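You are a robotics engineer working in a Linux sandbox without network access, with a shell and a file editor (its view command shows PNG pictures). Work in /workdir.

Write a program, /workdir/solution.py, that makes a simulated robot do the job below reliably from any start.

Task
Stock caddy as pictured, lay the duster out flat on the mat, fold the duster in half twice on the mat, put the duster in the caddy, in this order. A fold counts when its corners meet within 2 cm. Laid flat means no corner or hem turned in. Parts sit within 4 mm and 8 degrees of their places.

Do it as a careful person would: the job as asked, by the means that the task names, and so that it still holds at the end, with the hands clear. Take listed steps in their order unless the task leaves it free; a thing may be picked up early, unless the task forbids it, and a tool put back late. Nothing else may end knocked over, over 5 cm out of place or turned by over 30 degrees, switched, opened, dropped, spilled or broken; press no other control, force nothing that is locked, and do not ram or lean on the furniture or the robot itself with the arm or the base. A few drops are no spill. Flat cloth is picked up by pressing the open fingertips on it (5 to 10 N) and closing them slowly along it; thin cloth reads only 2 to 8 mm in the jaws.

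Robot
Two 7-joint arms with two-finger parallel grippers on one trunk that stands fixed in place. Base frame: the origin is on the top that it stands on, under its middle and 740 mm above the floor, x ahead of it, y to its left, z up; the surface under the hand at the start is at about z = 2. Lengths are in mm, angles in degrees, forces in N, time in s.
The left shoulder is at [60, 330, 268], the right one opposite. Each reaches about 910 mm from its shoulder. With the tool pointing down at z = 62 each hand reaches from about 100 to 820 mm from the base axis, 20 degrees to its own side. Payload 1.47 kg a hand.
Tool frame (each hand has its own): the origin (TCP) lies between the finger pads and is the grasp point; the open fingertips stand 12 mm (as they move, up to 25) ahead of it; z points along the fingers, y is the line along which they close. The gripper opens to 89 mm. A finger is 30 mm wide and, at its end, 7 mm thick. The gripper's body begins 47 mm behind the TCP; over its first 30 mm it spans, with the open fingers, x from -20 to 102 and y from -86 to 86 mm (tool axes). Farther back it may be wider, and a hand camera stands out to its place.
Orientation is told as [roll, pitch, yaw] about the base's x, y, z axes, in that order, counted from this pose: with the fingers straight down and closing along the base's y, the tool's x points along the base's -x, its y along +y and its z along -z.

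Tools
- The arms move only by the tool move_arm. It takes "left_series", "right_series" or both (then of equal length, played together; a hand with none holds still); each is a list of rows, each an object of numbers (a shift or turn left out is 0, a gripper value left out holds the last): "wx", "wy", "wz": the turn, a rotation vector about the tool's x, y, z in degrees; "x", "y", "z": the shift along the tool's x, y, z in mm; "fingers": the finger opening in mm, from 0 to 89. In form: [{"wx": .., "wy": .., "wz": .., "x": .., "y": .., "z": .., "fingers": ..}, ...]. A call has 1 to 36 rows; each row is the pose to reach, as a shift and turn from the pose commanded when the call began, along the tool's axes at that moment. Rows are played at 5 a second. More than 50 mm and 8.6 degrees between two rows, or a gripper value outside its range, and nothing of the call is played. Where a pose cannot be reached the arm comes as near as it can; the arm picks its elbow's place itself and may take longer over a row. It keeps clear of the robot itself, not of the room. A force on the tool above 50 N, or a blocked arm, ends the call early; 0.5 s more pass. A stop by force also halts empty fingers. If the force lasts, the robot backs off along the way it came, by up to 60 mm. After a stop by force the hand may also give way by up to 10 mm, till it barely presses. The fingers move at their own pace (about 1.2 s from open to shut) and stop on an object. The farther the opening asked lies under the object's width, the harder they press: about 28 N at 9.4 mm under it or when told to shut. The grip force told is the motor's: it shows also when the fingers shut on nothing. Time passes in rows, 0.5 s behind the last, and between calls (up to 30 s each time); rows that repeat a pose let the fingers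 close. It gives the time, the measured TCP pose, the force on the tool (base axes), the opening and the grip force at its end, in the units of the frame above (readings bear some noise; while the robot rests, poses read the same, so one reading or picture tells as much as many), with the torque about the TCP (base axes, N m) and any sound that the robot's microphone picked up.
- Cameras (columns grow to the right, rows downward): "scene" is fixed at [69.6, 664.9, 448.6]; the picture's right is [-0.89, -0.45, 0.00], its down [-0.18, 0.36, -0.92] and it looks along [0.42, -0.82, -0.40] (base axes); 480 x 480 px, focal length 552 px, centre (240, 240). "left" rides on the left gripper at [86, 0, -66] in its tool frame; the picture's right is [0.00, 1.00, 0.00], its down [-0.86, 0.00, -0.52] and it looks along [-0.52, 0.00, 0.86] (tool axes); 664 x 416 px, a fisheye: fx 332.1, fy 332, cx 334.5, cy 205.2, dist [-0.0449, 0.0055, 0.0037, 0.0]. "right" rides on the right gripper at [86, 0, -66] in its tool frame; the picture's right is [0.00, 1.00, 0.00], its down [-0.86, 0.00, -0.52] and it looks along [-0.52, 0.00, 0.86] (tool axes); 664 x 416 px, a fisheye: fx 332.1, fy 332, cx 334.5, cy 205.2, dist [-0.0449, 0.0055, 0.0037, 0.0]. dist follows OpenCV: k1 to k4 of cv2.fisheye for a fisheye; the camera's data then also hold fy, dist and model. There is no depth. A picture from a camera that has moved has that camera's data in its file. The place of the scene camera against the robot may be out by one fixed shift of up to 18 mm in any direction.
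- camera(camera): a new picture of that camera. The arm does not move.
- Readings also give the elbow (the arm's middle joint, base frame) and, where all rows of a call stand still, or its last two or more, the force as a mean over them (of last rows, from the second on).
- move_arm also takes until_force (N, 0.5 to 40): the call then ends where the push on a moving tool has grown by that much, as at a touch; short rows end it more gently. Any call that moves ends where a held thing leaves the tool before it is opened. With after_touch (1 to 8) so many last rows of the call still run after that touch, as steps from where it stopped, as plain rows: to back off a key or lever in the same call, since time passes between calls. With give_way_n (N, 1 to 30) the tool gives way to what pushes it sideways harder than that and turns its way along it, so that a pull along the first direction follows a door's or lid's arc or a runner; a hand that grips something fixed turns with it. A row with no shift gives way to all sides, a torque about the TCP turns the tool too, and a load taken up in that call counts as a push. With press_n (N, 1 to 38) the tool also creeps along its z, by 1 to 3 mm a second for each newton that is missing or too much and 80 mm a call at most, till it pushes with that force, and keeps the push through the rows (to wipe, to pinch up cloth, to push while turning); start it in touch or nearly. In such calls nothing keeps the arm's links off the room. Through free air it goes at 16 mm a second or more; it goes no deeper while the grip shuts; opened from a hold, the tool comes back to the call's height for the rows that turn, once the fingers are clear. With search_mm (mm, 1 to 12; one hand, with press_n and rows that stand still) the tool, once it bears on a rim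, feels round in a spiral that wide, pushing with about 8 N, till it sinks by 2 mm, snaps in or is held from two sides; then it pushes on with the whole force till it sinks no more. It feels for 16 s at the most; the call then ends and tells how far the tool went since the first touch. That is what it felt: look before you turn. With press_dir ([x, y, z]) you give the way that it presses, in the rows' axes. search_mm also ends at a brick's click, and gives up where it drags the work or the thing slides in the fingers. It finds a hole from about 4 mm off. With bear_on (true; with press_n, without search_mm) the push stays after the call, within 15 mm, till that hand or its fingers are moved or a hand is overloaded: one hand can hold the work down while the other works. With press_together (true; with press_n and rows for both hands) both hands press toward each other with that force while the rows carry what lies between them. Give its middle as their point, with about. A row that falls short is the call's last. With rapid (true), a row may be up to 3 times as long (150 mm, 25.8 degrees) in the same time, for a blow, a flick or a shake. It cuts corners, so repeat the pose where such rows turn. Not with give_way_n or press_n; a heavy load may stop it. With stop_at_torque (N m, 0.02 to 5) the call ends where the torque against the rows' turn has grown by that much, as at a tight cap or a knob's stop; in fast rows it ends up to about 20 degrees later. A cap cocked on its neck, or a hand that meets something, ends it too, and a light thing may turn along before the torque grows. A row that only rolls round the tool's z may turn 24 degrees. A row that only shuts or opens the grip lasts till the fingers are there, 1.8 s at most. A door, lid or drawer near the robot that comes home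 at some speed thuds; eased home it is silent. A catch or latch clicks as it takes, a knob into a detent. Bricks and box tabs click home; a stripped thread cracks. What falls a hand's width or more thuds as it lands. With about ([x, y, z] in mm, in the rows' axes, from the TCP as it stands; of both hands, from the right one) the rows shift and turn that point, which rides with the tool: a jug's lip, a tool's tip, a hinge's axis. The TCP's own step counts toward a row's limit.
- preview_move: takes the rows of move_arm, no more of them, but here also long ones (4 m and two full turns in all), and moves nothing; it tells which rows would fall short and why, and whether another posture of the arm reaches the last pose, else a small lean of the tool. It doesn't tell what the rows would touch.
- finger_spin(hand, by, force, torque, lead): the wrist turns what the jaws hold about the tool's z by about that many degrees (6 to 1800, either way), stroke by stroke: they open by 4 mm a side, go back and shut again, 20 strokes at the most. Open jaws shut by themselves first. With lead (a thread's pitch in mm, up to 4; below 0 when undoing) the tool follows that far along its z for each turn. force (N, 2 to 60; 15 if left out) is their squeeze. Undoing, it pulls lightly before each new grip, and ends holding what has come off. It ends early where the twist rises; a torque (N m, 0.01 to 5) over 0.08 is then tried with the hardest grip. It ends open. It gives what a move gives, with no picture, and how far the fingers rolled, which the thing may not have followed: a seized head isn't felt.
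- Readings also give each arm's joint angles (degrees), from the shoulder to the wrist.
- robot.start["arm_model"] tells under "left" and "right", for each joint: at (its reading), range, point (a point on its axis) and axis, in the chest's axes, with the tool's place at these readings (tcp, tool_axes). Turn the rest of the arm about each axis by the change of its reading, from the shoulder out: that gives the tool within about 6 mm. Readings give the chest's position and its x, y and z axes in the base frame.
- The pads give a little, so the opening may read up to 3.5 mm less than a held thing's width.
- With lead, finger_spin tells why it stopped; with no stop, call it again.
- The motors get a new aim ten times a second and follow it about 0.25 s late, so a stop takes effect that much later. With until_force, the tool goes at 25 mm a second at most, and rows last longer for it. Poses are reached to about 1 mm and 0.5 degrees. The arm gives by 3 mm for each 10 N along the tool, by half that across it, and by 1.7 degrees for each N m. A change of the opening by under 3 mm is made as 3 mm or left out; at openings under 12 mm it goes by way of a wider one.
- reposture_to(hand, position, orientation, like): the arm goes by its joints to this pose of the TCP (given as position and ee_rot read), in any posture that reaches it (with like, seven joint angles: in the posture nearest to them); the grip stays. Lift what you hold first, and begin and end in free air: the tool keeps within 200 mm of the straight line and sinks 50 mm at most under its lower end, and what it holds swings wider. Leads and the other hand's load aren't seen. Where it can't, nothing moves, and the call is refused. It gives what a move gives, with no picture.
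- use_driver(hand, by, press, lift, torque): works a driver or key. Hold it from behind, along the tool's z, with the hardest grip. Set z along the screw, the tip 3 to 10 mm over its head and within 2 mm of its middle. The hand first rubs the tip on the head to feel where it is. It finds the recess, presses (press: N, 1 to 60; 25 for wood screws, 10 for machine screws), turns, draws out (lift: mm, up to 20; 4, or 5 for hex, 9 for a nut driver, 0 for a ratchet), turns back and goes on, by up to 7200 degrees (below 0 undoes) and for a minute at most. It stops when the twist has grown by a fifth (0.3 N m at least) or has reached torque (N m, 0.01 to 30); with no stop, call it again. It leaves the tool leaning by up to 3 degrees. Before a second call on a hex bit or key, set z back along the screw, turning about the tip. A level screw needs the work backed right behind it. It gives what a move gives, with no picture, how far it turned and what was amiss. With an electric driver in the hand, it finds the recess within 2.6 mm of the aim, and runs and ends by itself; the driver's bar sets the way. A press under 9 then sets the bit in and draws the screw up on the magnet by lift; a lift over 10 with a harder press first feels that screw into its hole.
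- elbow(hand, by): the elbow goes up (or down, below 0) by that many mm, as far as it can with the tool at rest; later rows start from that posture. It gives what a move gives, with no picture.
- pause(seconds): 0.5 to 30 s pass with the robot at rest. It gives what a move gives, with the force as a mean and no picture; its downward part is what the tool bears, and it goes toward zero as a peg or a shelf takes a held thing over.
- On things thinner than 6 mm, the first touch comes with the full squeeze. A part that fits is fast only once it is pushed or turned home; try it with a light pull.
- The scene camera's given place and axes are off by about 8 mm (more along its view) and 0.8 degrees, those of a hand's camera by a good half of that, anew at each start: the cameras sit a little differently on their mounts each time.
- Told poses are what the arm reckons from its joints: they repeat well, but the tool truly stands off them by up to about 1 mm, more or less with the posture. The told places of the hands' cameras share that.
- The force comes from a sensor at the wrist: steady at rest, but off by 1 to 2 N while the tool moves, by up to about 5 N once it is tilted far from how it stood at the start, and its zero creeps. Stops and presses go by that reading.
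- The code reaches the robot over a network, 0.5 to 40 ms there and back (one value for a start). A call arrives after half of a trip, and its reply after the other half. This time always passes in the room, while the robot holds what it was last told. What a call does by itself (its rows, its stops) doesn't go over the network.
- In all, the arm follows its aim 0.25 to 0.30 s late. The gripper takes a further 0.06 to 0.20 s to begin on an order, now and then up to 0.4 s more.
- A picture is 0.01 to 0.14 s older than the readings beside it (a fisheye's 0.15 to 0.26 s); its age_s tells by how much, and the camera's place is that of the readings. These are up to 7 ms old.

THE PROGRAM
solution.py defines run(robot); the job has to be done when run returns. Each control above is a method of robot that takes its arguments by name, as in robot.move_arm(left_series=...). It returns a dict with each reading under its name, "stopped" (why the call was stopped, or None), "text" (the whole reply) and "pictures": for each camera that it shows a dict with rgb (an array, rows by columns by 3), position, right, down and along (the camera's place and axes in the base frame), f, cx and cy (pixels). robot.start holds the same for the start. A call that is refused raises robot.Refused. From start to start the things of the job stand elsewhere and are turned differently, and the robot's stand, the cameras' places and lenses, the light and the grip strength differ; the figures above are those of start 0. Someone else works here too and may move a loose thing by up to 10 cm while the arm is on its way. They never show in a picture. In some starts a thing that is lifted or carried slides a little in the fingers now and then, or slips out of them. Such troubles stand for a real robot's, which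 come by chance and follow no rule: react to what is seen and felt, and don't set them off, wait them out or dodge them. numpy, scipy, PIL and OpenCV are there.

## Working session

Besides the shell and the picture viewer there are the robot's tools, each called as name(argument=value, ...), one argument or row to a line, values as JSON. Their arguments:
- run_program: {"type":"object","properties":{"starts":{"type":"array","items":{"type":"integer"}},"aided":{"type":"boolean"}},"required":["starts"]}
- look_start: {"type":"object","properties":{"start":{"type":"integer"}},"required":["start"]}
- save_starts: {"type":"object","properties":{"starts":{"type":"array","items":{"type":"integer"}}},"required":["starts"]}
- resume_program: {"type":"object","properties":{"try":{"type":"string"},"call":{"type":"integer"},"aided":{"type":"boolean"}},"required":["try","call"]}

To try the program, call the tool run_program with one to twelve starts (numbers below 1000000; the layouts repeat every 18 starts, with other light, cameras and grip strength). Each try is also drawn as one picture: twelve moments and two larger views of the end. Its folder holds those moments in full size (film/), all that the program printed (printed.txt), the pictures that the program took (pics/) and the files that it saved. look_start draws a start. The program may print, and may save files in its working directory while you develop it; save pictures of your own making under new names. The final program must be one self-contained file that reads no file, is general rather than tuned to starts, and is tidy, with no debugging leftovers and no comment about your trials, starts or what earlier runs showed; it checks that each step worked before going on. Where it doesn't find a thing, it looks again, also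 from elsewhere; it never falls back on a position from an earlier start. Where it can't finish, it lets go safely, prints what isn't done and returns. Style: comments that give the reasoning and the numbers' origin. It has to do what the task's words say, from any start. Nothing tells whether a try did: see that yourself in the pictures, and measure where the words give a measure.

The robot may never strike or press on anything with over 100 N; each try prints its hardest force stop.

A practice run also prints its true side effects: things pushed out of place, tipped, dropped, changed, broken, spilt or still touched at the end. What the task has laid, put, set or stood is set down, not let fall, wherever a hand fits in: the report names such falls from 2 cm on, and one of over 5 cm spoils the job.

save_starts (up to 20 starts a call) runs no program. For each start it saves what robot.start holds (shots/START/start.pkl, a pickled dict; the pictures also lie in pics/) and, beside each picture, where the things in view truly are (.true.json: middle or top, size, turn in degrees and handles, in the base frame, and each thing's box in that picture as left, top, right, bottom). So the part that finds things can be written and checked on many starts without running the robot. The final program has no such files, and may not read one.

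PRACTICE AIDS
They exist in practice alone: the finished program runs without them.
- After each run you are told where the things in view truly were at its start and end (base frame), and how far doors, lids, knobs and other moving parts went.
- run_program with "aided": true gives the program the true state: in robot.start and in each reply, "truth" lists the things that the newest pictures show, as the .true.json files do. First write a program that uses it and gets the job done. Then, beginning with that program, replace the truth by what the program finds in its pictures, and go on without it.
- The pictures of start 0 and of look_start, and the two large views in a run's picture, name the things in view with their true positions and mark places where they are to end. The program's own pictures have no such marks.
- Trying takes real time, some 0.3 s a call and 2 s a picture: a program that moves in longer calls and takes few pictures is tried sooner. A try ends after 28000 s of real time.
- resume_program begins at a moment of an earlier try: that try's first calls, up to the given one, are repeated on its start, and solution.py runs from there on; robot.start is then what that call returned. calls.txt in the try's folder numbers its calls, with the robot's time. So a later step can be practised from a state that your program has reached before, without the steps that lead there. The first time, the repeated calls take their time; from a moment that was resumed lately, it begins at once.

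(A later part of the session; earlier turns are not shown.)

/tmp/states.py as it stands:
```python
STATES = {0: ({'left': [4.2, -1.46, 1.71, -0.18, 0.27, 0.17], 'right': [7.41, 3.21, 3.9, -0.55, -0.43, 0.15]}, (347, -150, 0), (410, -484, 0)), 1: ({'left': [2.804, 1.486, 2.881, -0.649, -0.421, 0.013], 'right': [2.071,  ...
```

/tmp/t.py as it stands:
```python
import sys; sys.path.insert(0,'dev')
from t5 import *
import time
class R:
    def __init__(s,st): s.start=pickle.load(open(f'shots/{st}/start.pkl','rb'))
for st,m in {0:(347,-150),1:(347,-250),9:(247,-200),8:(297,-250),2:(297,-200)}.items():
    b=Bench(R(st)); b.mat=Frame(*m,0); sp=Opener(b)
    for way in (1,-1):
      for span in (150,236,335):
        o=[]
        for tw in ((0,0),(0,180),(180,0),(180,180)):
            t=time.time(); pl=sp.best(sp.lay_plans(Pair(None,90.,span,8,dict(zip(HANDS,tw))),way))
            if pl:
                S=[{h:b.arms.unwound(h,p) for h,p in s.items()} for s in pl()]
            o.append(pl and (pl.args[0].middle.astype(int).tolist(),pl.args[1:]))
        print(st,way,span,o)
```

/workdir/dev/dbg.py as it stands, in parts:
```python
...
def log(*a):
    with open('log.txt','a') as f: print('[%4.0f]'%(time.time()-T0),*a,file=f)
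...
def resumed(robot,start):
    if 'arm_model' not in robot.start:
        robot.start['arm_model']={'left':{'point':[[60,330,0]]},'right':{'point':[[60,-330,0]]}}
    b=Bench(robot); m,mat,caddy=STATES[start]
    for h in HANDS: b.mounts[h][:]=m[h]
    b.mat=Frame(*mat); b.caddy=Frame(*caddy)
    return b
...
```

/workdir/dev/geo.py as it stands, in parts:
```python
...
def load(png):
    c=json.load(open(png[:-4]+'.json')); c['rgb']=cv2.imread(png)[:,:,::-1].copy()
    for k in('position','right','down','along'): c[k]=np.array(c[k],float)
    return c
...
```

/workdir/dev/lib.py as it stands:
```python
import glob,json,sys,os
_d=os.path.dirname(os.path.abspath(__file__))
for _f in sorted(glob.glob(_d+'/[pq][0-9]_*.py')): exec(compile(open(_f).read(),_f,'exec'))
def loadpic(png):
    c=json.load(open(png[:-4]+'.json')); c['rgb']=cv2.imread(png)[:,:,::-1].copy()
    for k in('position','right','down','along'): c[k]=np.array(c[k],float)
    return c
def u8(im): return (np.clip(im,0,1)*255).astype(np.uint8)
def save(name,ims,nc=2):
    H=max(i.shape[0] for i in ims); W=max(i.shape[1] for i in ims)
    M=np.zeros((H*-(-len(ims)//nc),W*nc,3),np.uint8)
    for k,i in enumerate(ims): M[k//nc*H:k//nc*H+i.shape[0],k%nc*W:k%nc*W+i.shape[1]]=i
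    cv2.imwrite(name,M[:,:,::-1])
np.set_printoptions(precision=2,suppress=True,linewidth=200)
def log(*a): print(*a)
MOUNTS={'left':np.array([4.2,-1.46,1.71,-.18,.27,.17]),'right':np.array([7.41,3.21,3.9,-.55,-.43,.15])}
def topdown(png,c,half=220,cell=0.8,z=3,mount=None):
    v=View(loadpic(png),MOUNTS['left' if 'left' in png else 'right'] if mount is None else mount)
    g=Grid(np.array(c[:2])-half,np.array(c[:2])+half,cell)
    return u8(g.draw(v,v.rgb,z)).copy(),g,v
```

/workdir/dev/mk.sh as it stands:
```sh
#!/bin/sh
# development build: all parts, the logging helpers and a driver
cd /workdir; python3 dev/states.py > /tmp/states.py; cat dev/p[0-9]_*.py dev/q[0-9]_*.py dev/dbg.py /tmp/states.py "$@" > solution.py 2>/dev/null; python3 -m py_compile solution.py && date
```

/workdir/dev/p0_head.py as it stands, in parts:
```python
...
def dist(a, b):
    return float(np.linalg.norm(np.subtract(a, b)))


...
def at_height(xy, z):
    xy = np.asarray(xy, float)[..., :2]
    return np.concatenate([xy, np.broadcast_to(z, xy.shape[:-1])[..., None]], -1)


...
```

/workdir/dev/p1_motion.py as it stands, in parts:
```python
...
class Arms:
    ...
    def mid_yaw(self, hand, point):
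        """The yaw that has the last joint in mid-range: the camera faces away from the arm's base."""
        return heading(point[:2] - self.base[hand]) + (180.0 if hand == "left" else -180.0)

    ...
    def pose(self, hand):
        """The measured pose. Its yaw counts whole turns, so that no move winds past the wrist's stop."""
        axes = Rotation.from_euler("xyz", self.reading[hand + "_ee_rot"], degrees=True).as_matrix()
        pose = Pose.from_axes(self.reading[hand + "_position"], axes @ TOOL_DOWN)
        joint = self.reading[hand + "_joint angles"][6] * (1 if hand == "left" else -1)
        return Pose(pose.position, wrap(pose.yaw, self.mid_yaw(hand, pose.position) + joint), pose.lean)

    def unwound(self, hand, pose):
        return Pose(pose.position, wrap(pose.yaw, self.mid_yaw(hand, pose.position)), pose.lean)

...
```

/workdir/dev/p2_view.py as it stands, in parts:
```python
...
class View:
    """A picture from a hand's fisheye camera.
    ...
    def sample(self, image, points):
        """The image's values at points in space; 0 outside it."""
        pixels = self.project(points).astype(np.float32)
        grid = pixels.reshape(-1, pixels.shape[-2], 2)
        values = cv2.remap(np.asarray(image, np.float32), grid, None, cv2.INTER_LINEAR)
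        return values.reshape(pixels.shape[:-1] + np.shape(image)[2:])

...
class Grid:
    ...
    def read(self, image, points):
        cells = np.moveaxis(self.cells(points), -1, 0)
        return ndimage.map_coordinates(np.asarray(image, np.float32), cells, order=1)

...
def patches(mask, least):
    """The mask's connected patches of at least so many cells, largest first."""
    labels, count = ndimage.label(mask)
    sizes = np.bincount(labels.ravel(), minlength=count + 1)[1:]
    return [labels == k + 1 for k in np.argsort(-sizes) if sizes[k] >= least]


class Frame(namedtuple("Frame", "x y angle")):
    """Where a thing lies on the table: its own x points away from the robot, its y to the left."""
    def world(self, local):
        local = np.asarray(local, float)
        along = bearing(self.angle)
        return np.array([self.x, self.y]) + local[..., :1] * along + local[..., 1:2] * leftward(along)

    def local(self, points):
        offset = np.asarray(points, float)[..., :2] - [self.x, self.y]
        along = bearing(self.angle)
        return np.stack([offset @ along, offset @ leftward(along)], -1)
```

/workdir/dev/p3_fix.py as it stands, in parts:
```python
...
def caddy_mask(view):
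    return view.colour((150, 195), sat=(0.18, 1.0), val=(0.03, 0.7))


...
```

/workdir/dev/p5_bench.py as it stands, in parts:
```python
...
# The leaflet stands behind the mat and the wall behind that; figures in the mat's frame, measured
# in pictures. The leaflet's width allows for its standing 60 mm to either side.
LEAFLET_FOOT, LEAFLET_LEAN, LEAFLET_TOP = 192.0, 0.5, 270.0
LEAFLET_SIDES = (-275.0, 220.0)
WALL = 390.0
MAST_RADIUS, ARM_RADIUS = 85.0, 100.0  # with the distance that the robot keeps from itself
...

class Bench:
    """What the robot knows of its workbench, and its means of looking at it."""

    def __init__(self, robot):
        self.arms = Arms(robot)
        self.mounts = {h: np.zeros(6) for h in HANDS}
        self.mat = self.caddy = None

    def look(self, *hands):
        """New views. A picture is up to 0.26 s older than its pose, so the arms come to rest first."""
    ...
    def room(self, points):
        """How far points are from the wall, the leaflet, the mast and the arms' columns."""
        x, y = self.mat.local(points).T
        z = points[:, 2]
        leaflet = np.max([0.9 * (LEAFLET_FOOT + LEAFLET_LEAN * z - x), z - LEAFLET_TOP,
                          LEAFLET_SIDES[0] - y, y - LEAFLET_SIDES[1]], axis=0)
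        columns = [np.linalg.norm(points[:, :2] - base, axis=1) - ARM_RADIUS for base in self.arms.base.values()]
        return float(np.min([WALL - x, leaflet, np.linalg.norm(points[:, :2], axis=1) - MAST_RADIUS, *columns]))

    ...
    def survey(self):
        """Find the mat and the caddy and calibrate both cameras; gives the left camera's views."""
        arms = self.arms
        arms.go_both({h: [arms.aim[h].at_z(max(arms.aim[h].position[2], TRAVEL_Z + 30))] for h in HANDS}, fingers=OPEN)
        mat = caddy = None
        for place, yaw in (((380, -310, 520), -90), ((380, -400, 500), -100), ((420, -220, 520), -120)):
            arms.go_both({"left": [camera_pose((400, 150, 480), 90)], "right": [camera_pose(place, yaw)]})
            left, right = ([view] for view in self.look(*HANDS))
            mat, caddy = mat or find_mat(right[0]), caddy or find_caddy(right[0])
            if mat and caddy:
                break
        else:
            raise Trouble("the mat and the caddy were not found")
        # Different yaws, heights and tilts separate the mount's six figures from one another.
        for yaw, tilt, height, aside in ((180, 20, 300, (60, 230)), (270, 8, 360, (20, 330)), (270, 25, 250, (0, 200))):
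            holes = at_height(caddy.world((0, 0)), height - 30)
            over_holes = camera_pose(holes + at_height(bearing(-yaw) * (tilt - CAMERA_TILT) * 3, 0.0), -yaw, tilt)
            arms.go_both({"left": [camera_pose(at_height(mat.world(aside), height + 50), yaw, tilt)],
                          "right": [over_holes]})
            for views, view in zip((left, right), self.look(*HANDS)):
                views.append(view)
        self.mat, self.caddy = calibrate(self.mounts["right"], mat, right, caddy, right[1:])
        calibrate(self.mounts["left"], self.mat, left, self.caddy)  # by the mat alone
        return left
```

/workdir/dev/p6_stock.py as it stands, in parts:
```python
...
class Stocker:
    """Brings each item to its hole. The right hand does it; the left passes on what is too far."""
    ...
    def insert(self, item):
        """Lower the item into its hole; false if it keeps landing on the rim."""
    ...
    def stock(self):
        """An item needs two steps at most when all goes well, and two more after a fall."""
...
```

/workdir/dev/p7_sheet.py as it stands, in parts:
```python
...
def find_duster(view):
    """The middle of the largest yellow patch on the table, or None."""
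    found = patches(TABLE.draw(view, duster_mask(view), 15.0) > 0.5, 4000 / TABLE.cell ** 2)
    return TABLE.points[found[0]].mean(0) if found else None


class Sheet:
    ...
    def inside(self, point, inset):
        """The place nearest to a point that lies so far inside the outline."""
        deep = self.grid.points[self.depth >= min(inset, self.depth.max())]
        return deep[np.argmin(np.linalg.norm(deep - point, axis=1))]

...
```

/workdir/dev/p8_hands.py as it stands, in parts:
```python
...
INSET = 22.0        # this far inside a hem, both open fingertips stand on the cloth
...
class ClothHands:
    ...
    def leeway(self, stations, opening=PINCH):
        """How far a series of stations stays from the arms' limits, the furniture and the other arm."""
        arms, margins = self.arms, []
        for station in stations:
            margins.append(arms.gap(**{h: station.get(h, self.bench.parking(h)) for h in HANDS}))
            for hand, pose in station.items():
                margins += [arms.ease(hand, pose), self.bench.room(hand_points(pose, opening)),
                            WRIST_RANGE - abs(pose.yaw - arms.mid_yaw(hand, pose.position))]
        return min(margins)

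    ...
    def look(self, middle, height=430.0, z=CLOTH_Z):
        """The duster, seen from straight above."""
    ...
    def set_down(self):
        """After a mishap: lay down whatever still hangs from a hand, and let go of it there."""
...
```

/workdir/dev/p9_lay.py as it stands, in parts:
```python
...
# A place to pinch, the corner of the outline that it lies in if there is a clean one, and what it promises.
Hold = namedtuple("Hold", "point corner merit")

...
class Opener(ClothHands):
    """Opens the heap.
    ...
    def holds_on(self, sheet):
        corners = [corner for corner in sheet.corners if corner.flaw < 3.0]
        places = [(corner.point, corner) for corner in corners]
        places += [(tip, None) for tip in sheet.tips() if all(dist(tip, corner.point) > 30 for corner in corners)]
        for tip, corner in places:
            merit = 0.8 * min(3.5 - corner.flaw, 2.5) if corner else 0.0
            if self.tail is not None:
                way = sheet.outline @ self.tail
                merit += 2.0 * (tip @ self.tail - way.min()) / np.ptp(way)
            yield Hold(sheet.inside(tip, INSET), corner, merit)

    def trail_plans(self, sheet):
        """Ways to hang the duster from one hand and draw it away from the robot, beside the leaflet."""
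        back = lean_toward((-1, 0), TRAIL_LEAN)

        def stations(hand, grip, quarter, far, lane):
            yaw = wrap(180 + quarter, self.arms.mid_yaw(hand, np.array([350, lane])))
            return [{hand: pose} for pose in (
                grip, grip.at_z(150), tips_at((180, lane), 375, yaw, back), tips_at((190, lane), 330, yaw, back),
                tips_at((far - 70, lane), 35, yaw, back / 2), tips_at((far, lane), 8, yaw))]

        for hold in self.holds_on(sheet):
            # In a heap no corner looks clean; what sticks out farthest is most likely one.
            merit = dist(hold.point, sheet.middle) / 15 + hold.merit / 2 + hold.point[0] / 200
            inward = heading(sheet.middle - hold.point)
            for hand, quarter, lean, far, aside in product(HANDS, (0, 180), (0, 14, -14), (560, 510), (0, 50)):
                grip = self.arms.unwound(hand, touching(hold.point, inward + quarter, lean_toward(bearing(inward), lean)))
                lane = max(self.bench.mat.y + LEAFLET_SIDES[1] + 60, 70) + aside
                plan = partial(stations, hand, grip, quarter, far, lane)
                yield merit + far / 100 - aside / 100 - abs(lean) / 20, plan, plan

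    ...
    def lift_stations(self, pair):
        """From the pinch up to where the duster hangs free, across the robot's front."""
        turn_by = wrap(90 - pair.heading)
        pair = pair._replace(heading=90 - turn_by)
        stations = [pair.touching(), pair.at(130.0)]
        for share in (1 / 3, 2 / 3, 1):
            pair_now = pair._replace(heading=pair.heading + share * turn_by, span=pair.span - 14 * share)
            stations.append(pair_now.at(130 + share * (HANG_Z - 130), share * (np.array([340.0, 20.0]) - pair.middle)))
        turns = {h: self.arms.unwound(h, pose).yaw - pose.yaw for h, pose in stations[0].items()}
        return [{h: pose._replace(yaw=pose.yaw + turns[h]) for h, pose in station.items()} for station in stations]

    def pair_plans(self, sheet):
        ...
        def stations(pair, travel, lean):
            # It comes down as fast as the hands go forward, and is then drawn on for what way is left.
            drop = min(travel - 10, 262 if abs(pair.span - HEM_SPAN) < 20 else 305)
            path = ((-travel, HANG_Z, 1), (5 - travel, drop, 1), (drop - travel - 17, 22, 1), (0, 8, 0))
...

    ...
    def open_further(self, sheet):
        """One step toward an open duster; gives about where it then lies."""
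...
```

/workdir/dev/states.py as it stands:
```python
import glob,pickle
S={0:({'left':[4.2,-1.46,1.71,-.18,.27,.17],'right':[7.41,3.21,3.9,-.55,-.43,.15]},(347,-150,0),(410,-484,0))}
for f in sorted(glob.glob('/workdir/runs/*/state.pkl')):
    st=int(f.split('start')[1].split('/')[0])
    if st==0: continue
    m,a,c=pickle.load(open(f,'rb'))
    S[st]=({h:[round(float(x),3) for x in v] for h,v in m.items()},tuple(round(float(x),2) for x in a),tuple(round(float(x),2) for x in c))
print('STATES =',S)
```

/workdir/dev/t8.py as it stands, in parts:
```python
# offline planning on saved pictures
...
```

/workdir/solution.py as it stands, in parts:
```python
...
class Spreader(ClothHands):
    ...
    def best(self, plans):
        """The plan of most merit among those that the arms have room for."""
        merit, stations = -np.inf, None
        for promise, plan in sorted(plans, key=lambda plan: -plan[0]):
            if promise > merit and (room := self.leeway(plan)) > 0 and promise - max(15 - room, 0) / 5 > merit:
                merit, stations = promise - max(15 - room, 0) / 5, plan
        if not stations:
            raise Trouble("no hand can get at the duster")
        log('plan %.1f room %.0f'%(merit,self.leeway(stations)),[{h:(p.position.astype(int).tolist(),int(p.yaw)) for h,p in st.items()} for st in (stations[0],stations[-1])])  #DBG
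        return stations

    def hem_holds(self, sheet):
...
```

View /workdir/v/a.png

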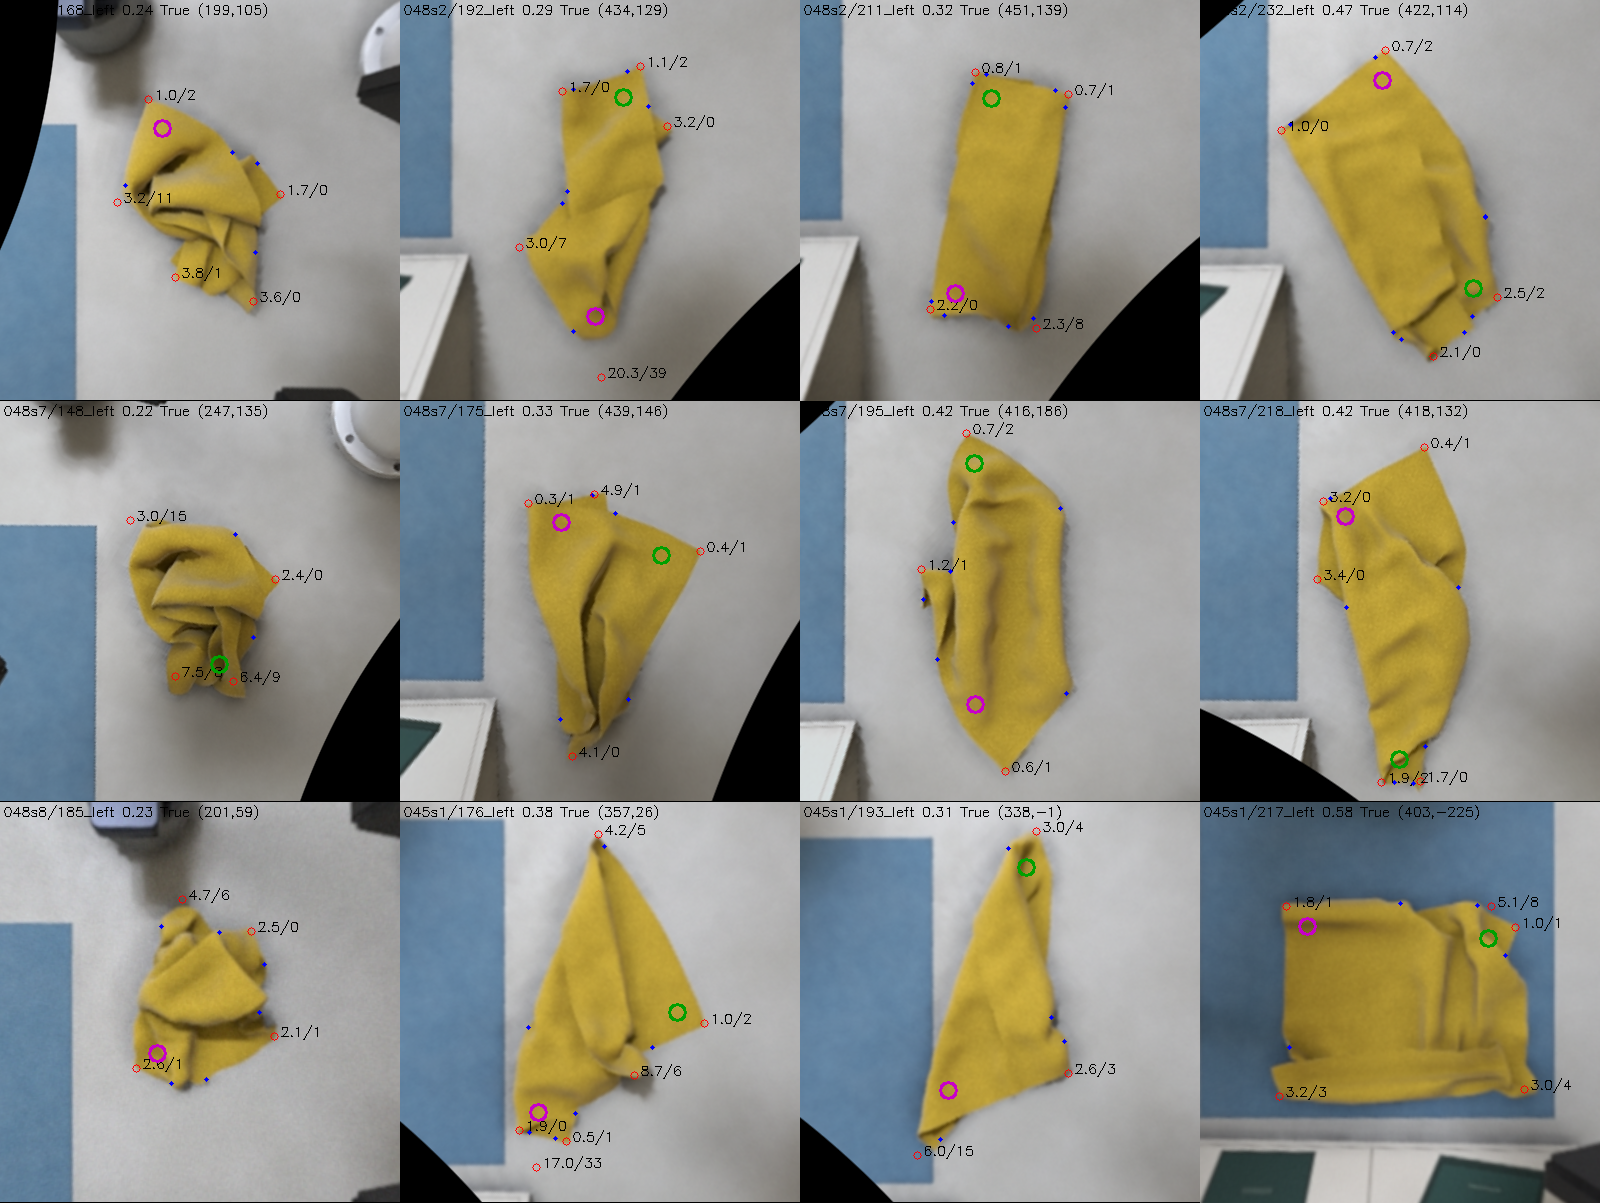

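```bash
cd /workdir; python3 - <<'E'
s=open('/workdir/dev/p8_hands.py').read()
s=s.replace('''        arms, margins = self.arms, []
        for station in stations:
''','''        arms, margins = self.arms, []
        # A hand that holds the cloth can't unwind its wrist on the way.
        wound = {h: arms.unwound(h, pose).yaw - pose.yaw for h, pose in stations[0].items()}
        for station in stations:
''')
s=s.replace("WRIST_RANGE - abs(pose.yaw - arms.mid_yaw(hand, pose.position))]","WRIST_RANGE - abs(pose.yaw + wound[hand] - arms.mid_yaw(hand, pose.position))]")
open('/workdir/dev/p8_hands.py','w').write(s)
s=open('/workdir/dev/p9_lay.py').read()
s=s.replace('''        turns = {h: self.arms.unwound(h, pose).yaw - pose.yaw for h, pose in stations[0].items()}
        return [{h: pose._replace(yaw=pose.yaw + turns[h]) for h, pose in station.items()} for station in stations]
''','''        return stations
''')
s=s.replace('''            # In a heap no corner looks clean; what sticks out farthest is most likely one.
            merit = dist(hold.point, sheet.middle) / 15 + hold.merit / 2 + hold.point[0] / 200
''','''            # In a heap no corner looks clean; what sticks out farthest is most likely one.
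            merit = dist(hold.tip, sheet.middle) / 20 + hold.merit / 4 + hold.point[0] / 80
''')
s=s.replace('"point corner merit"','"point tip corner merit"').replace("Hold(sheet.inside(tip, INSET), corner, merit)","Hold(sheet.inside(tip, INSET), tip, corner, merit)")
open('/workdir/dev/p9_lay.py','w').write(s)
E
python3 /tmp/t.py; sed -n 1,140p dev/p6_stock.py
```

```text
0 1 150 [([485, -120], (305, 20.0)), None, ([485, -120], (305, 20.0)), ([485, -120], (305, 20.0))]
0 1 236 [([485, -120], (270, 20.0)), ([485, -120], (270, 20.0)), ([485, -120], (270, 20.0)), ([485, -120], (270, 20.0))]
0 1 335 [([485, -120], (270, 20.0)), ([485, -120], (270, 20.0)), ([485, -120], (270, 20.0)), ([485, -120], (270, 20.0))]
0 -1 150 [([170, -15], (340, 20.0)), None, ([200, -15], (305, 0)), ([170, -15], (340, 20.0))]
0 -1 236 [([170, -15], (340, 20.0)), ([290, 195], (340, 20.0)), ([170, -15], (340, 20.0)), ([200, 20], (305, 0))]
0 -1 335 [([230, -15], (270, 0)), ([230, -15], (270, 0)), ([230, -15], (270, 0)), ([230, -15], (270, 0))]
1 1 150 [([485, -220], (270, 20.0)), None, ([485, -220], (270, 20.0)), ([485, -220], (270, 20.0))]
1 1 236 [([485, -220], (270, 20.0)), ([485, -220], (270, 20.0)), ([485, -220], (270, 20.0)), ([485, -220], (270, 20.0))]
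1 1 335 [([485, -220], (270, 20.0)), ([485, -220], (270, 20.0)), ([485, -220], (270, 20.0)), ([485, -220], (270, 20.0))]
1 -1 150 [([170, -10], (340, 20.0)), None, ([290, 60], (340, 20.0)), ([170, -10], (340, 20.0))]
1 -1 236 [([290, 95], (340, 20.0)), ([290, 95], (340, 20.0)), ([290, 95], (340, 20.0)), ([260, 95], (340, 20.0))]
1 -1 335 [([230, -10], (270, 0)), ([230, -10], (270, 0)), ([230, -10], (270, 0)), ([230, -10], (270, 0))]
9 1 150 [([400, -65], (270, 20.0)), None, ([400, -30], (270, 20.0)), ([400, -30], (270, 20.0))]
9 1 236 [([400, -30], (270, 20.0)), ([385, -30], (270, 20.0)), ([400, -30], (270, 20.0)), ([400, -65], (270, 20.0))]
9 1 335 [None, ([400, 5], (305, 20.0)), None, ([400, -30], (270, 20.0))]
9 -1 150 [([260, 110], (305, 0)), None, ([260, 110], (340, 20.0)), ([260, 110], (305, 0))]
9 -1 236 [([260, 145], (270, 0)), ([290, 180], (270, 0)), ([260, 145], (270, 0)), ([260, 145], (270, 0))]
9 -1 335 [([260, 215], (305, 0)), ([260, 215], (305, 0)), ([260, 215], (305, 0)), ([260, 215], (305, 0))]
8 1 150 [([440, -150], (270, 20.0)), None, ([440, -150], (270, 20.0)), ([440, -150], (270, 20.0))]
8 1 236 [([440, -80], (270, 20.0)), ([435, -45], (305, 20.0)), ([440, -115], (270, 20.0)), ([440, -115], (270, 20.0))]
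8 1 335 [([440, -10], (270, 20.0)), ([440, -45], (270, 20.0)), ([440, -10], (270, 20.0)), ([440, -45], (270, 20.0))]
8 -1 150 [([260, 60], (340, 20.0)), None, ([290, 60], (340, 20.0)), ([260, 60], (340, 20.0))]
8 -1 236 [([290, 130], (340, 20.0)), ([290, 130], (340, 20.0)), ([290, 130], (340, 20.0)), ([290, 130], (340, 20.0))]
8 -1 335 [([290, 165], (270, 0)), ([290, 165], (270, 0)), ([290, 165], (270, 0)), ([290, 165], (270, 0))]
2 1 150 [([435, -135], (270, 20.0)), None, ([440, -170], (270, 20.0)), ([440, -135], (270, 20.0))]
2 1 236 [([440, -65], (270, 20.0)), ([440, -30], (340, 20.0)), ([440, -100], (270, 20.0)), ([440, -100], (270, 20.0))]
2 1 335 [([440, -30], (270, 20.0)), ([440, 5], (340, 20.0)), ([440, -30], (270, 20.0)), ([440, -30], (270, 20.0))]
2 -1 150 [([290, 110], (340, 20.0)), None, ([290, 110], (340, 20.0)), ([290, 110], (340, 20.0))]
2 -1 236 [([290, 180], (340, 20.0)), ([290, 180], (340, 20.0)), ([290, 180], (340, 20.0)), ([290, 180], (340, 20.0))]
2 -1 335 [([260, 215], (305, 0)), ([260, 215], (305, 0)), ([260, 215], (305, 0)), ([260, 215], (305, 0))]
# ---------------------------------------------------------------------------------------------
# Stocking the caddy
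# ---------------------------------------------------------------------------------------------

CARRY_Z = 150.0   # a carried item's foot passes 30 mm over the tallest item in the caddy
JAW_PLAY = 18.0   # the jaws come down this much wider than the item
GOOD_FIT = 0.42   # the overlap from which a sighting counts; true ones reach 0.5 to 0.9
HOLE_DEPTH = CADDY_TOP - CADDY_FLOOR


class Stocker:
    """Brings each item to its hole. The right hand does it; the left passes on what is too far."""

    def __init__(self, bench, views):
        self.bench, self.arms = bench, bench.arms
        self.filled = set()
        self.seen = {}
        self.note(views)

    def floor(self, point):
        return MAT_Z if (np.abs(self.bench.mat.local(point)) < MAT_SIZE / 2).all() else 0.0

    def open_table(self, point):
        """Whether a loose item can be there: not in the leaflet, which shows look-alikes, nor in the holes."""
        x, y = self.bench.mat.local(point)
        in_leaflet = x > LEAFLET_FOOT and LEAFLET_SIDES[0] < y < LEAFLET_SIDES[1] - 40
        in_holes = (np.abs(self.bench.caddy.local(point)) < (35, 115)).all()
        in_reach = min(self.arms.radius(h, point) for h in HANDS) < FARTHEST + 100
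        return x < WALL and in_reach and not in_leaflet and not in_holes

    def loose(self):
        return [item for item in ITEMS if item.hole not in self.filled]

    def note(self, views):
        """Take the best sighting of each loose item in these views; gives the items seen."""
        found = {item: find_item(views, item, self.open_table, self.floor) for item in self.loose()}
        fresh = {item: seen for item, seen in found.items() if seen.score > GOOD_FIT}
        for item,s in found.items(): logitem(self.arms,item,s)  #DBG
        self.seen.update(fresh)
        return fresh

    def search(self, item):
        """Look over the table from several sides; true as soon as the item shows."""
        self.seen.pop(item, None)
        for hand, aside, yaw in (("right", (60, 60), -270), ("left", (60, 620), 270), ("left", (-20, 380), 20),
                                 ("left", (220, 400), 180), ("right", (60, -60), -180), ("right", (40, -240), -90)):
            self.bench.park(other(hand))
            goal = camera_pose(at_height(self.bench.mat.world(aside), 400.0), yaw, 8.0)
            try:
                self.bench.travel(hand, goal, TRAVEL_Z, fingers=OPEN)
            except Trouble as why:
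                print(f"Looking from where the hand got to: {why}")
            if item in self.note([self.bench.look(hand)]):
                return True
        return False

    def lies(self, item):
        return self.seen[item].axis[2] < 0.5

    def grasp_pose(self, item, foot, yaw):
        return Pose(foot + UP * (item.grip + tip_reach(item.width)), yaw)

    def grasps(self, item):
        """The poses that take the item: a standing one from any side, a lying one across its axis."""
        foot, axis, _ = self.seen[item]
        if not self.lies(item):
            return [self.grasp_pose(item, foot, yaw) for yaw in range(0, 360, 10)]
        middle = foot + 0.4 * item.height * axis
        z = self.floor(middle) + 4 + tip_reach(item.width)
        return [Pose(at_height(middle, z), heading(axis) + side) for side in (0, 180)]

    def clearance(self, item, pose):
        """The room that the open hand has at a pose, from the furniture and the other items."""
        points = hand_points(pose, item.width + JAW_PLAY)
        return min([self.bench.room(points),
                    *(room_from(points, near, *seen[:2]) for near, seen in self.seen.items() if near != item)])

    def plan_grasp(self, item, hovering):
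        """The hand and the pose that take the item with most room. A hand that hovers over it is preferred."""
        options = []
        for hand in HANDS:
            for pose in (self.arms.unwound(hand, grasp) for grasp in self.grasps(item)):
                here = hand == hovering and abs(pose.yaw - self.arms.aim[hand].yaw) < 5 + 15 * self.lies(item)
                farthest = FARTHEST + (15 if hand == "left" else -25) + 15 * here
                wrist = self.arms.wrist(hand, pose.position, pose.yaw)
                if NEAREST < self.arms.radius(hand, pose.position) < farthest and wrist < WRIST_RANGE:
                    room = self.clearance(item, pose)
                    # More than 15 mm of room is of no use; then the right hand, which saves passing
                    # the item on, and a yaw near the one at the caddy decide.
                    merit = min(room, 15.0) + 8 * (hand == "right") + 11 * (here and room > 3)
                    merit -= abs(abs(pose.yaw) - 240) / 100 + max(wrist - 140, 0) / 5
                    options.append((merit, room, here, hand, pose))
        _, room, here, hand, pose = max(options, key=lambda option: option[0], default=(0, -99, False, None, None))
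        if room < -3:
            del self.seen[item]
            raise Trouble(f"no hand can get at the {item.name}")
        return hand, pose, here and dist(pose.position[:2], self.arms.aim[hand].position[:2]) < 15

    def hover(self, item):
        """Bring a hand over the item until a look from there confirms the grasp; gives both."""
        hovering = None
        for _ in range(6):
            if item not in self.seen and not self.search(item):
                raise Trouble(f"the {item.name} was not found")
            hand, grasp, confirmed = self.plan_grasp(item, hovering)
            log('plan',item.name,hand,round(grasp.yaw),'room %.0f'%self.clearance(item,grasp),confirmed)  #DBG
            if confirmed:
                return hand, grasp
            self.bench.park(other(hand))
            self.bench.move(hand, grasp.at_z(max(i.height for i in ITEMS) + 42), fingers=OPEN)
            hovering = hand
            if item not in self.note([self.bench.look(hand)]):
                hovering = None
                del self.seen[item]
        raise Trouble(f"the {item.name} is not where it seems to be")

    def holds(self, hand, item):
        return abs(self.arms.opening(hand) - item.width) < 0.3 * item.width and self.arms.squeeze(hand) > 3

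    def take(self, hand, item, grasp):
        """Come down along the fingers, feeling for anything in the way, and shut them on the item."""
        arms, back = self.arms, -grasp.axes[:, 2]
        above = grasp.moved(back * (arms.aim[hand].position[2] - grasp.position[2]) / back[2])
        del self.seen[item]
        arms.go(hand, above, fingers=item.width + JAW_PLAY)
        if arms.follow({hand: [grasp]}, step=5.0, until_force=6.0):
            arms.set_fingers([hand], item.width - 14)
        show(arms,hand,'shut')  #DBG
        if not self.holds(hand, item):
            raise Trouble(f"the fingers missed the {item.name}")

    def carry(self, hand, item, goal):
        """Lift the item and bring it over a goal, a grasp pose."""
        above = goal.moved(UP * CARRY_Z)
        self.bench.move(hand, above, above.position[2], step=35.0)
        if not self.holds(hand, item):
            raise Trouble(f"the {item.name} slipped out")

    def set_down(self, hand, item, goal):
        """Lower the item till it touches; it may have slid down in the fingers, so the last 25 mm are felt."""
```

```bash
cd /workdir; cat > /tmp/t.py <<'E'
import sys; sys.path.insert(0,'dev')
from t5 import *
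ims=[]
for R in ['044_start1','044_start9','048_start2','048_start4','048_start7','048_start8']:
    st=int(R.split('start')[1]); m,mat,cad=pickle.load(open(f'runs/{R}/state.pkl','rb')); mat=Frame(*mat)
    f=sorted(glob.glob(f'runs/{R}/pics/*right.png'))
    f=[x for x in f if not x.split('/')[-1].startswith('000')][0]
    v=View(loadpic(f),m['right'])
    T=None
    for j in glob.glob(f'shots/{st}/pics/*.true.json'):
        d=json.load(open(j)); d=d if isinstance(d,list) else d.get('things',d)
        for t in d:
            if t['name']=='leaflet': T=t
    z,y=np.meshgrid(np.arange(290,-10,-1.5),np.arange(330,-400,-1.5),indexing='ij')
    pts=at_height(mat.world(np.stack([200+0.5*z,y],-1)),z)
    im=u8(v.sample(v.rgb,pts)).copy(); g=v.sample(caddy_mask(v),pts)>.5
    ps=patches(g,300); G=np.any(ps,0)
    c=mat.local(np.array(T['centre']))
    print(R,f[-13:],c,'green y',y[G].min()-c[1],y[G].max()-c[1],len(ps))
    for e in (-210,210): im[:,int((330-c[1]-e)/1.5)]=(255,0,0)
    ims.append(im)
save('v/a.png',ims,3)
E
python3 /tmp/t.py
```

```text
044_start1 010_right.png [293.81  -4.7 ] green y -143.80173117792503 187.69826882207497 3
044_start9 006_right.png [298.23 -19.33] green y -144.16651083825403 175.33348916174597 3
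048_start2 005_right.png [290.04  -6.07] green y -148.42921553609347 192.07078446390653 3
048_start4 006_right.png [299.41 -19.88] green y -142.12408873735131 186.37591126264869 3
048_start7 006_right.png [291.98 -14.7 ] green y -144.29525353917765 166.20474646082235 3
048_start8 007_right.png [296.93 -15.79] green y -143.2074874471003 185.2925125528997 3
```

View /workdir/v/a.png

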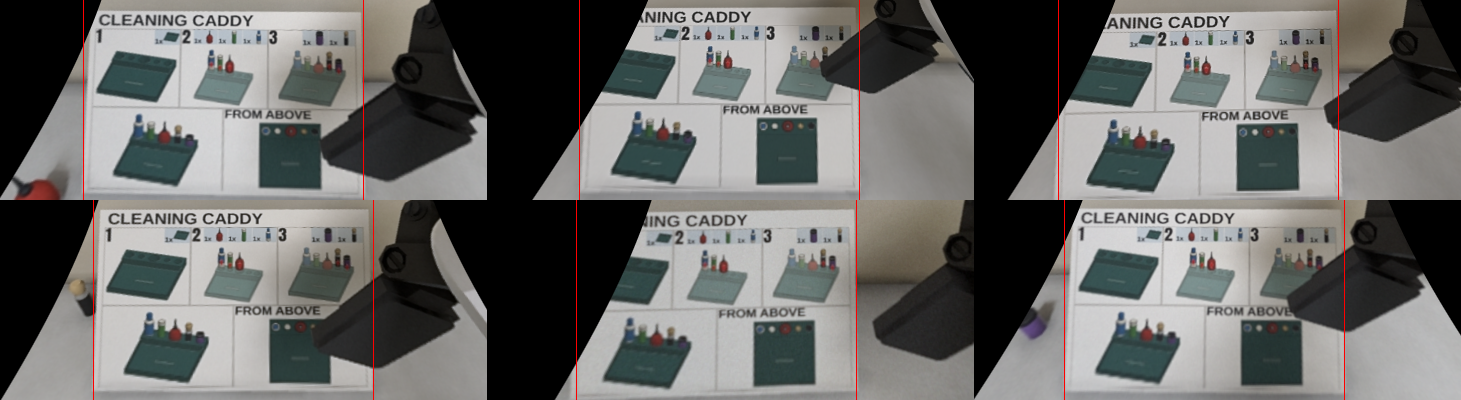

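```bash
cd /workdir; python3 - <<'E'
s=open('/workdir/dev/p5_bench.py').read()
s=s.replace('''# in pictures. The leaflet's width allows for its standing 60 mm to either side.
LEAFLET_FOOT, LEAFLET_LEAN, LEAFLET_TOP = 192.0, 0.5, 270.0
LEAFLET_SIDES = (-275.0, 220.0)
''','''# in pictures, with 8 mm to spare.
LEAFLET_FOOT, LEAFLET_LEAN, LEAFLET_TOP, LEAFLET_WIDTH = 192.0, 0.5, 270.0, 436.0
''')
s=s.replace('''class Bench:
''','''def find_leaflet(view, mat):
    """Between which y of the mat's frame the leaflet stands, by the two green caddies in its lower row."""
    z, y = np.meshgrid(np.arange(0.0, 140.0, 2.0), np.arange(-400.0, 350.0, 2.0), indexing="ij")
    face = at_height(mat.world(np.stack([LEAFLET_FOOT + 8 + LEAFLET_LEAN * z, y], -1)), z)
    places = sorted(y[patch].mean() for patch in patches(view.sample(caddy_mask(view), face) > 0.5, 700))
    if len(places) != 2 or abs(places[1] - places[0] - 200) > 30:
        return -LEAFLET_WIDTH / 2 - 60, LEAFLET_WIDTH / 2 + 10  # anywhere behind the mat
    middle = places[1] - 102.0
    return middle - LEAFLET_WIDTH / 2, middle + LEAFLET_WIDTH / 2


class Bench:
''')
s=s.replace("self.mat = self.caddy = None","self.mat = self.caddy = self.leaflet = None")
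s=s.replace("LEAFLET_SIDES[0] - y, y - LEAFLET_SIDES[1]","self.leaflet[0] - y, y - self.leaflet[1]")
s=s.replace('''  # by the mat alone
''','''  # by the mat alone
        self.leaflet = find_leaflet(right[0], self.mat)
''')
open('/workdir/dev/p5_bench.py','w').write(s)
s=open('/workdir/dev/p6_stock.py').read()
s=s.replace("LEAFLET_SIDES[0] < y < LEAFLET_SIDES[1] - 40","self.bench.leaflet[0] < y < self.bench.leaflet[1] - 20")
open('/workdir/dev/p6_stock.py','w').write(s)
s=open('/workdir/dev/p9_lay.py').read()
s=s.replace("LEAFLET_SIDES[1]","self.bench.leaflet[1]")
open('/workdir/dev/p9_lay.py','w').write(s)
s=open('/workdir/dev/dbg.py').read()
s=s.replace("b.mat=Frame(*mat);","b.leaflet=(-240,212); b.mat=Frame(*mat);")
open('/workdir/dev/dbg.py','w').write(s)
s=open('/workdir/dev/t8.py').read()
s=s.replace("b.mat=Frame(","b.leaflet=(-240,212); b.mat=Frame(")
open('/workdir/dev/t8.py','w').write(s)
s=open('/tmp/t.py').read()
s=s.replace("'green y',y[G].min()-c[1],y[G].max()-c[1],len(ps))","np.array(find_leaflet(v,mat))-c[1])")
open('/tmp/t.py','w').write(s)
E
python3 /tmp/t.py; sed -n 140,314p dev/p6_stock.py
```

```text
044_start1 010_right.png [293.81  -4.7 ] [-217.39  218.61]
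044_start9 006_right.png [298.23 -19.33] [-219.65  216.35]
048_start2 005_right.png [290.04  -6.07] [-217.69  218.31]
048_start4 006_right.png [299.41 -19.88] [-218.21  217.79]
048_start7 006_right.png [291.98 -14.7 ] [-214.52  221.48]
048_start8 007_right.png [296.93 -15.79] [-218.58  217.42]
        """Lower the item till it touches; it may have slid down in the fingers, so the last 25 mm are felt."""
        self.arms.go(hand, goal.moved(UP * 25), step=30.0)
        self.arms.follow({hand: [goal.moved(UP * -15)]}, step=5.0, until_force=3.0)
        show(self.arms,hand,'set down')  #DBG
        self.let_go(hand, item)

    def let_go(self, hand, item):
        self.arms.set_fingers([hand], item.width + JAW_PLAY)
        now = self.arms.aim[hand]
        clear = now.moved(-80 * now.axes[:, 2])
        self.arms.go(hand, clear, clear.at_z(max(clear.position[2], 165.0)))

    def free_spot(self, item, spots):
        """The first of these places on the mat with no other item near."""
        places = [at_height(self.bench.mat.world(spot), MAT_Z) for spot in spots]
        return max(places, key=lambda place: min(
            [130.0, *(dist(place, seen.foot) for near, seen in self.seen.items() if near != item)]))

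    def stand(self, hand, item):
        """Stand the item on the mat, where both hands have room, to be gripped afresh."""
        foot = self.free_spot(item, ((50, 110), (-40, 130), (50, 20)))
        goals = [self.arms.unwound(hand, self.grasp_pose(item, foot, yaw)) for yaw in range(0, 360, 10)]
        goal = min(goals, key=lambda pose: abs(pose.yaw - self.arms.aim[hand].yaw) + 30 * max(
            25 - min(self.clearance(item, pose), self.arms.ease(hand, pose)), 0))
        self.carry(hand, item, goal)
        self.set_down(hand, item, goal)
        self.seen[item] = Sighting(foot, UP, 1.0)

    def ready_to_raise(self, item):
        """Whether a lying item is on the mat's middle with its top to the left."""
        foot, axis, _ = self.seen[item]
        return abs(wrap(heading(axis) - 90)) < 25 and (np.abs(self.bench.mat.local(foot) - (50, 0)) < 70).all()

    def lay_ready(self, hand, item, grasp):
        """Take a lying item straight from above and lay it where there is room to raise it."""
        foot, axis, _ = self.seen[item]
        place = self.free_spot(item, ((60, 40), (20, 10), (100, 10)))
        goal = Pose(at_height(place, grasp.position[2] - self.floor(grasp.position) + MAT_Z),
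                    grasp.yaw + 90 - heading(axis))
        self.take(hand, item, grasp)
        self.carry(hand, item, goal)
        self.set_down(hand, item, goal)
        along = np.array([0.0, 1.0, 0.0])
        self.seen[item] = Sighting(place + UP * item.width / 2 - 0.4 * item.height * along, along, 1.0)

    def raise_up(self, item):
        """Take a lying item with the hand leaning 50 degrees over its top; a quarter turn then stands it up."""
        foot, axis, _ = self.seen[item]
        height = 0.7 * item.grip + 12
        # The leaning finger's lowest corner is 19 mm under the pad's middle, which is 11 mm ahead of the TCP.
        pad = at_height(foot + height * axis, MAT_Z + 22)
        grasp = Pose(pad, heading(axis), lean_toward(-axis, 50))
        grasp = grasp.moved(-11 * grasp.axes[:, 2])
        self.bench.park("left")
        self.bench.move("right", grasp.moved(-70 * grasp.axes[:, 2]), fingers=item.width + JAW_PLAY)
        self.take("right", item, grasp)
        upright = turn(90 * np.cross(axis, UP))
        place = at_height(foot, MAT_Z)
        goal = Pose.from_axes(place + upright @ (grasp.position - foot), upright @ grasp.axes)
        self.arms.go("right", grasp.moved(UP * 90), goal.moved(UP * 60), step=25.0)
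        self.set_down("right", item, goal)
        self.seen[item] = Sighting(place, UP, 1.0)

    def check_caddy(self, view, caddy):
        """Correct a guess at the caddy's place by the rims of its empty holes; false if they are not there."""
        for reach in (4.0, 2.0):
            rims = hole_rims(view, caddy, reach, self.filled)
            if len(rims[1]) < 14:
                return False
            # Two holes or fewer tell the caddy's turn less well than it is known already.
            free = 3 if len(set(rims[1])) > 2 else 2
            fit = least_squares(lambda p: softened(off_hole_rims(view, rims, Frame(*p, *caddy[free:])), 0.3),
                                caddy[:free])
            caddy = Frame(*fit.x, *caddy[free:])
        log('caddy',np.array(caddy)-self.bench.caddy,len(rims[1]),round(np.median(np.abs(fit.fun)),2))  #DBG
        if np.median(np.abs(fit.fun)) > 0.4:
            return False
        self.bench.caddy = caddy
        return True

    def seat_pose(self, item):
        """The jaws close across the row of holes, and the camera is on the side of the empty ones."""
        caddy = self.bench.caddy
        return self.grasp_pose(item, at_height(hole_places(caddy)[item.hole], CADDY_FLOOR), caddy.angle + 90)

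    def over_hole(self, item):
        """Hold the item over its hole, wherever the caddy now is."""
        for _ in range(3):
            self.carry("right", item, self.seat_pose(item))
            if self.check_caddy(self.bench.look("right"), self.bench.caddy):
                return
            self.bench.relocate_caddy()
        raise Trouble("the caddy's holes were not found")

    def insert(self, item):
        """Lower the item into its hole; false if it keeps landing on the rim."""
        arms = self.arms
        self.over_hole(item)
        seat = self.seat_pose(item)
        arms.go("right", seat.moved(UP * (HOLE_DEPTH + 18)), step=30.0)
        for _ in range(6):
            arms.call("pause", seconds=0.5)
            idle = arms.torque("right")
            arms.follow({"right": [seat.moved(UP * -6)]}, step=5.0, until_force=4.0)
            show(arms,'right','touch %s'%(arms.pose('right').position-seat.position).round(1))  #DBG
            # The holes are only 1.5 mm wider than the items: a light push gets a foot past the edge.
            for _ in range(7):
                before = arms.pose("right").position[2]
                if before > seat.position[2] + 2:
                    arms.press({"right": [{"z": 0.0}] * 4}, 5.0)
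                    show(arms,'right','push %s %s'%((arms.pose('right').position-seat.position).round(1),arms.torque('right')-idle))  #DBG
                if arms.pose("right").position[2] > before - 2:
                    break
            if not self.holds("right", item):
                raise Trouble(f"the {item.name} slipped out")
            if arms.pose("right").position[2] < seat.position[2] + HOLE_DEPTH / 2:
                self.let_go("right", item)
                return True
            # The torque tells on which side the foot stands on the rim; the hole is on the other.
            aside = unit(np.cross(arms.torque("right") - idle, UP))
            arms.go("right", arms.aim["right"].moved(UP * 7))
            seat = seat.moved(1.2 * aside)
            arms.go("right", seat.at_z(arms.aim["right"].position[2]))
        return False

    def seated(self, item):
        """Whether the item shows in its hole, or at least nowhere else."""
        hole = at_height(hole_places(self.bench.caddy)[item.hole], CADDY_FLOOR)
        seen = ItemFit(self.bench.look("right"), item).refine(lambda p: (at_height(p, CADDY_FLOOR), UP), hole[:2], (3, 3))
        log('seated',item.name,(seen.foot-hole).round(1),round(seen.score,2),(truth(self.arms,item.name) or {}).get('centre'))  #DBG
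        if (seen.score > 0.25 and dist(seen.foot, hole) < 8) or not self.search(item):
            self.seen[item] = Sighting(hole, UP, 1.0)
            return True
        return False

    def advance(self, item):
        """Bring the item one step nearer to its hole."""
        hand, grasp = self.hover(item)
        if not self.lies(item):
            self.take(hand, item, grasp)
            if hand == "left" or not self.insert(item):
                self.stand(hand, item)
            elif self.seated(item):
                self.filled.add(item.hole)
        elif self.ready_to_raise(item):
            self.raise_up(item)
        else:
            self.lay_ready(hand, item, grasp)

    def free_hands(self, item):
        """After a mishap: set down what is still held, and rise clear."""
        for hand in HANDS:
            if self.holds(hand, item):
                self.stand(hand, item)
            elif self.arms.aim[hand].position[2] < 150:
                self.let_go(hand, item)

    def stock(self):
        """An item needs two steps at most when all goes well, and two more after a fall."""
        for item in ITEMS * 2:
            for _ in range(7):
                if item.hole in self.filled:
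                    break
                try:
                    self.advance(item)
                except Trouble as why:
                    print(f"Trying again: {why}")
                    log('TROUBLE',why)  #DBG
                    self.free_hands(item)
                    if item not in self.seen and not self.search(item):
                        break
        if self.loose():
            raise Trouble("not in the caddy: " + ", ".join(item.name for item in self.loose()))
```

```bash
cd /workdir; cat > dev/d2.py <<'E'
def drive(robot):
    b=Bench(robot); a=b.arms
    views=b.survey(); log('t',b.arms.reading['t'],b.mat,b.caddy,b.leaflet)
    pickle.dump((b.mounts,tuple(b.mat),tuple(b.caddy)),open('state.pkl','wb'))
    mid=find_duster(views[0])
    Stocker(b,views).stock()
    log('STOCKED',a.reading['t']); f=Opener(b)
    for k in range(5):
        s=f.look(np.array(mid,float),430 if k else 330); mid=s.middle
        if s.share>0.93: return
        try: mid=f.open_further(s)
        except Trouble as why: log('TROUBLE',why); f.set_down()
    f.look(mid)
E
sh dev/mk.sh dev/d2.py
```

```text
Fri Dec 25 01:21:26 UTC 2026
```

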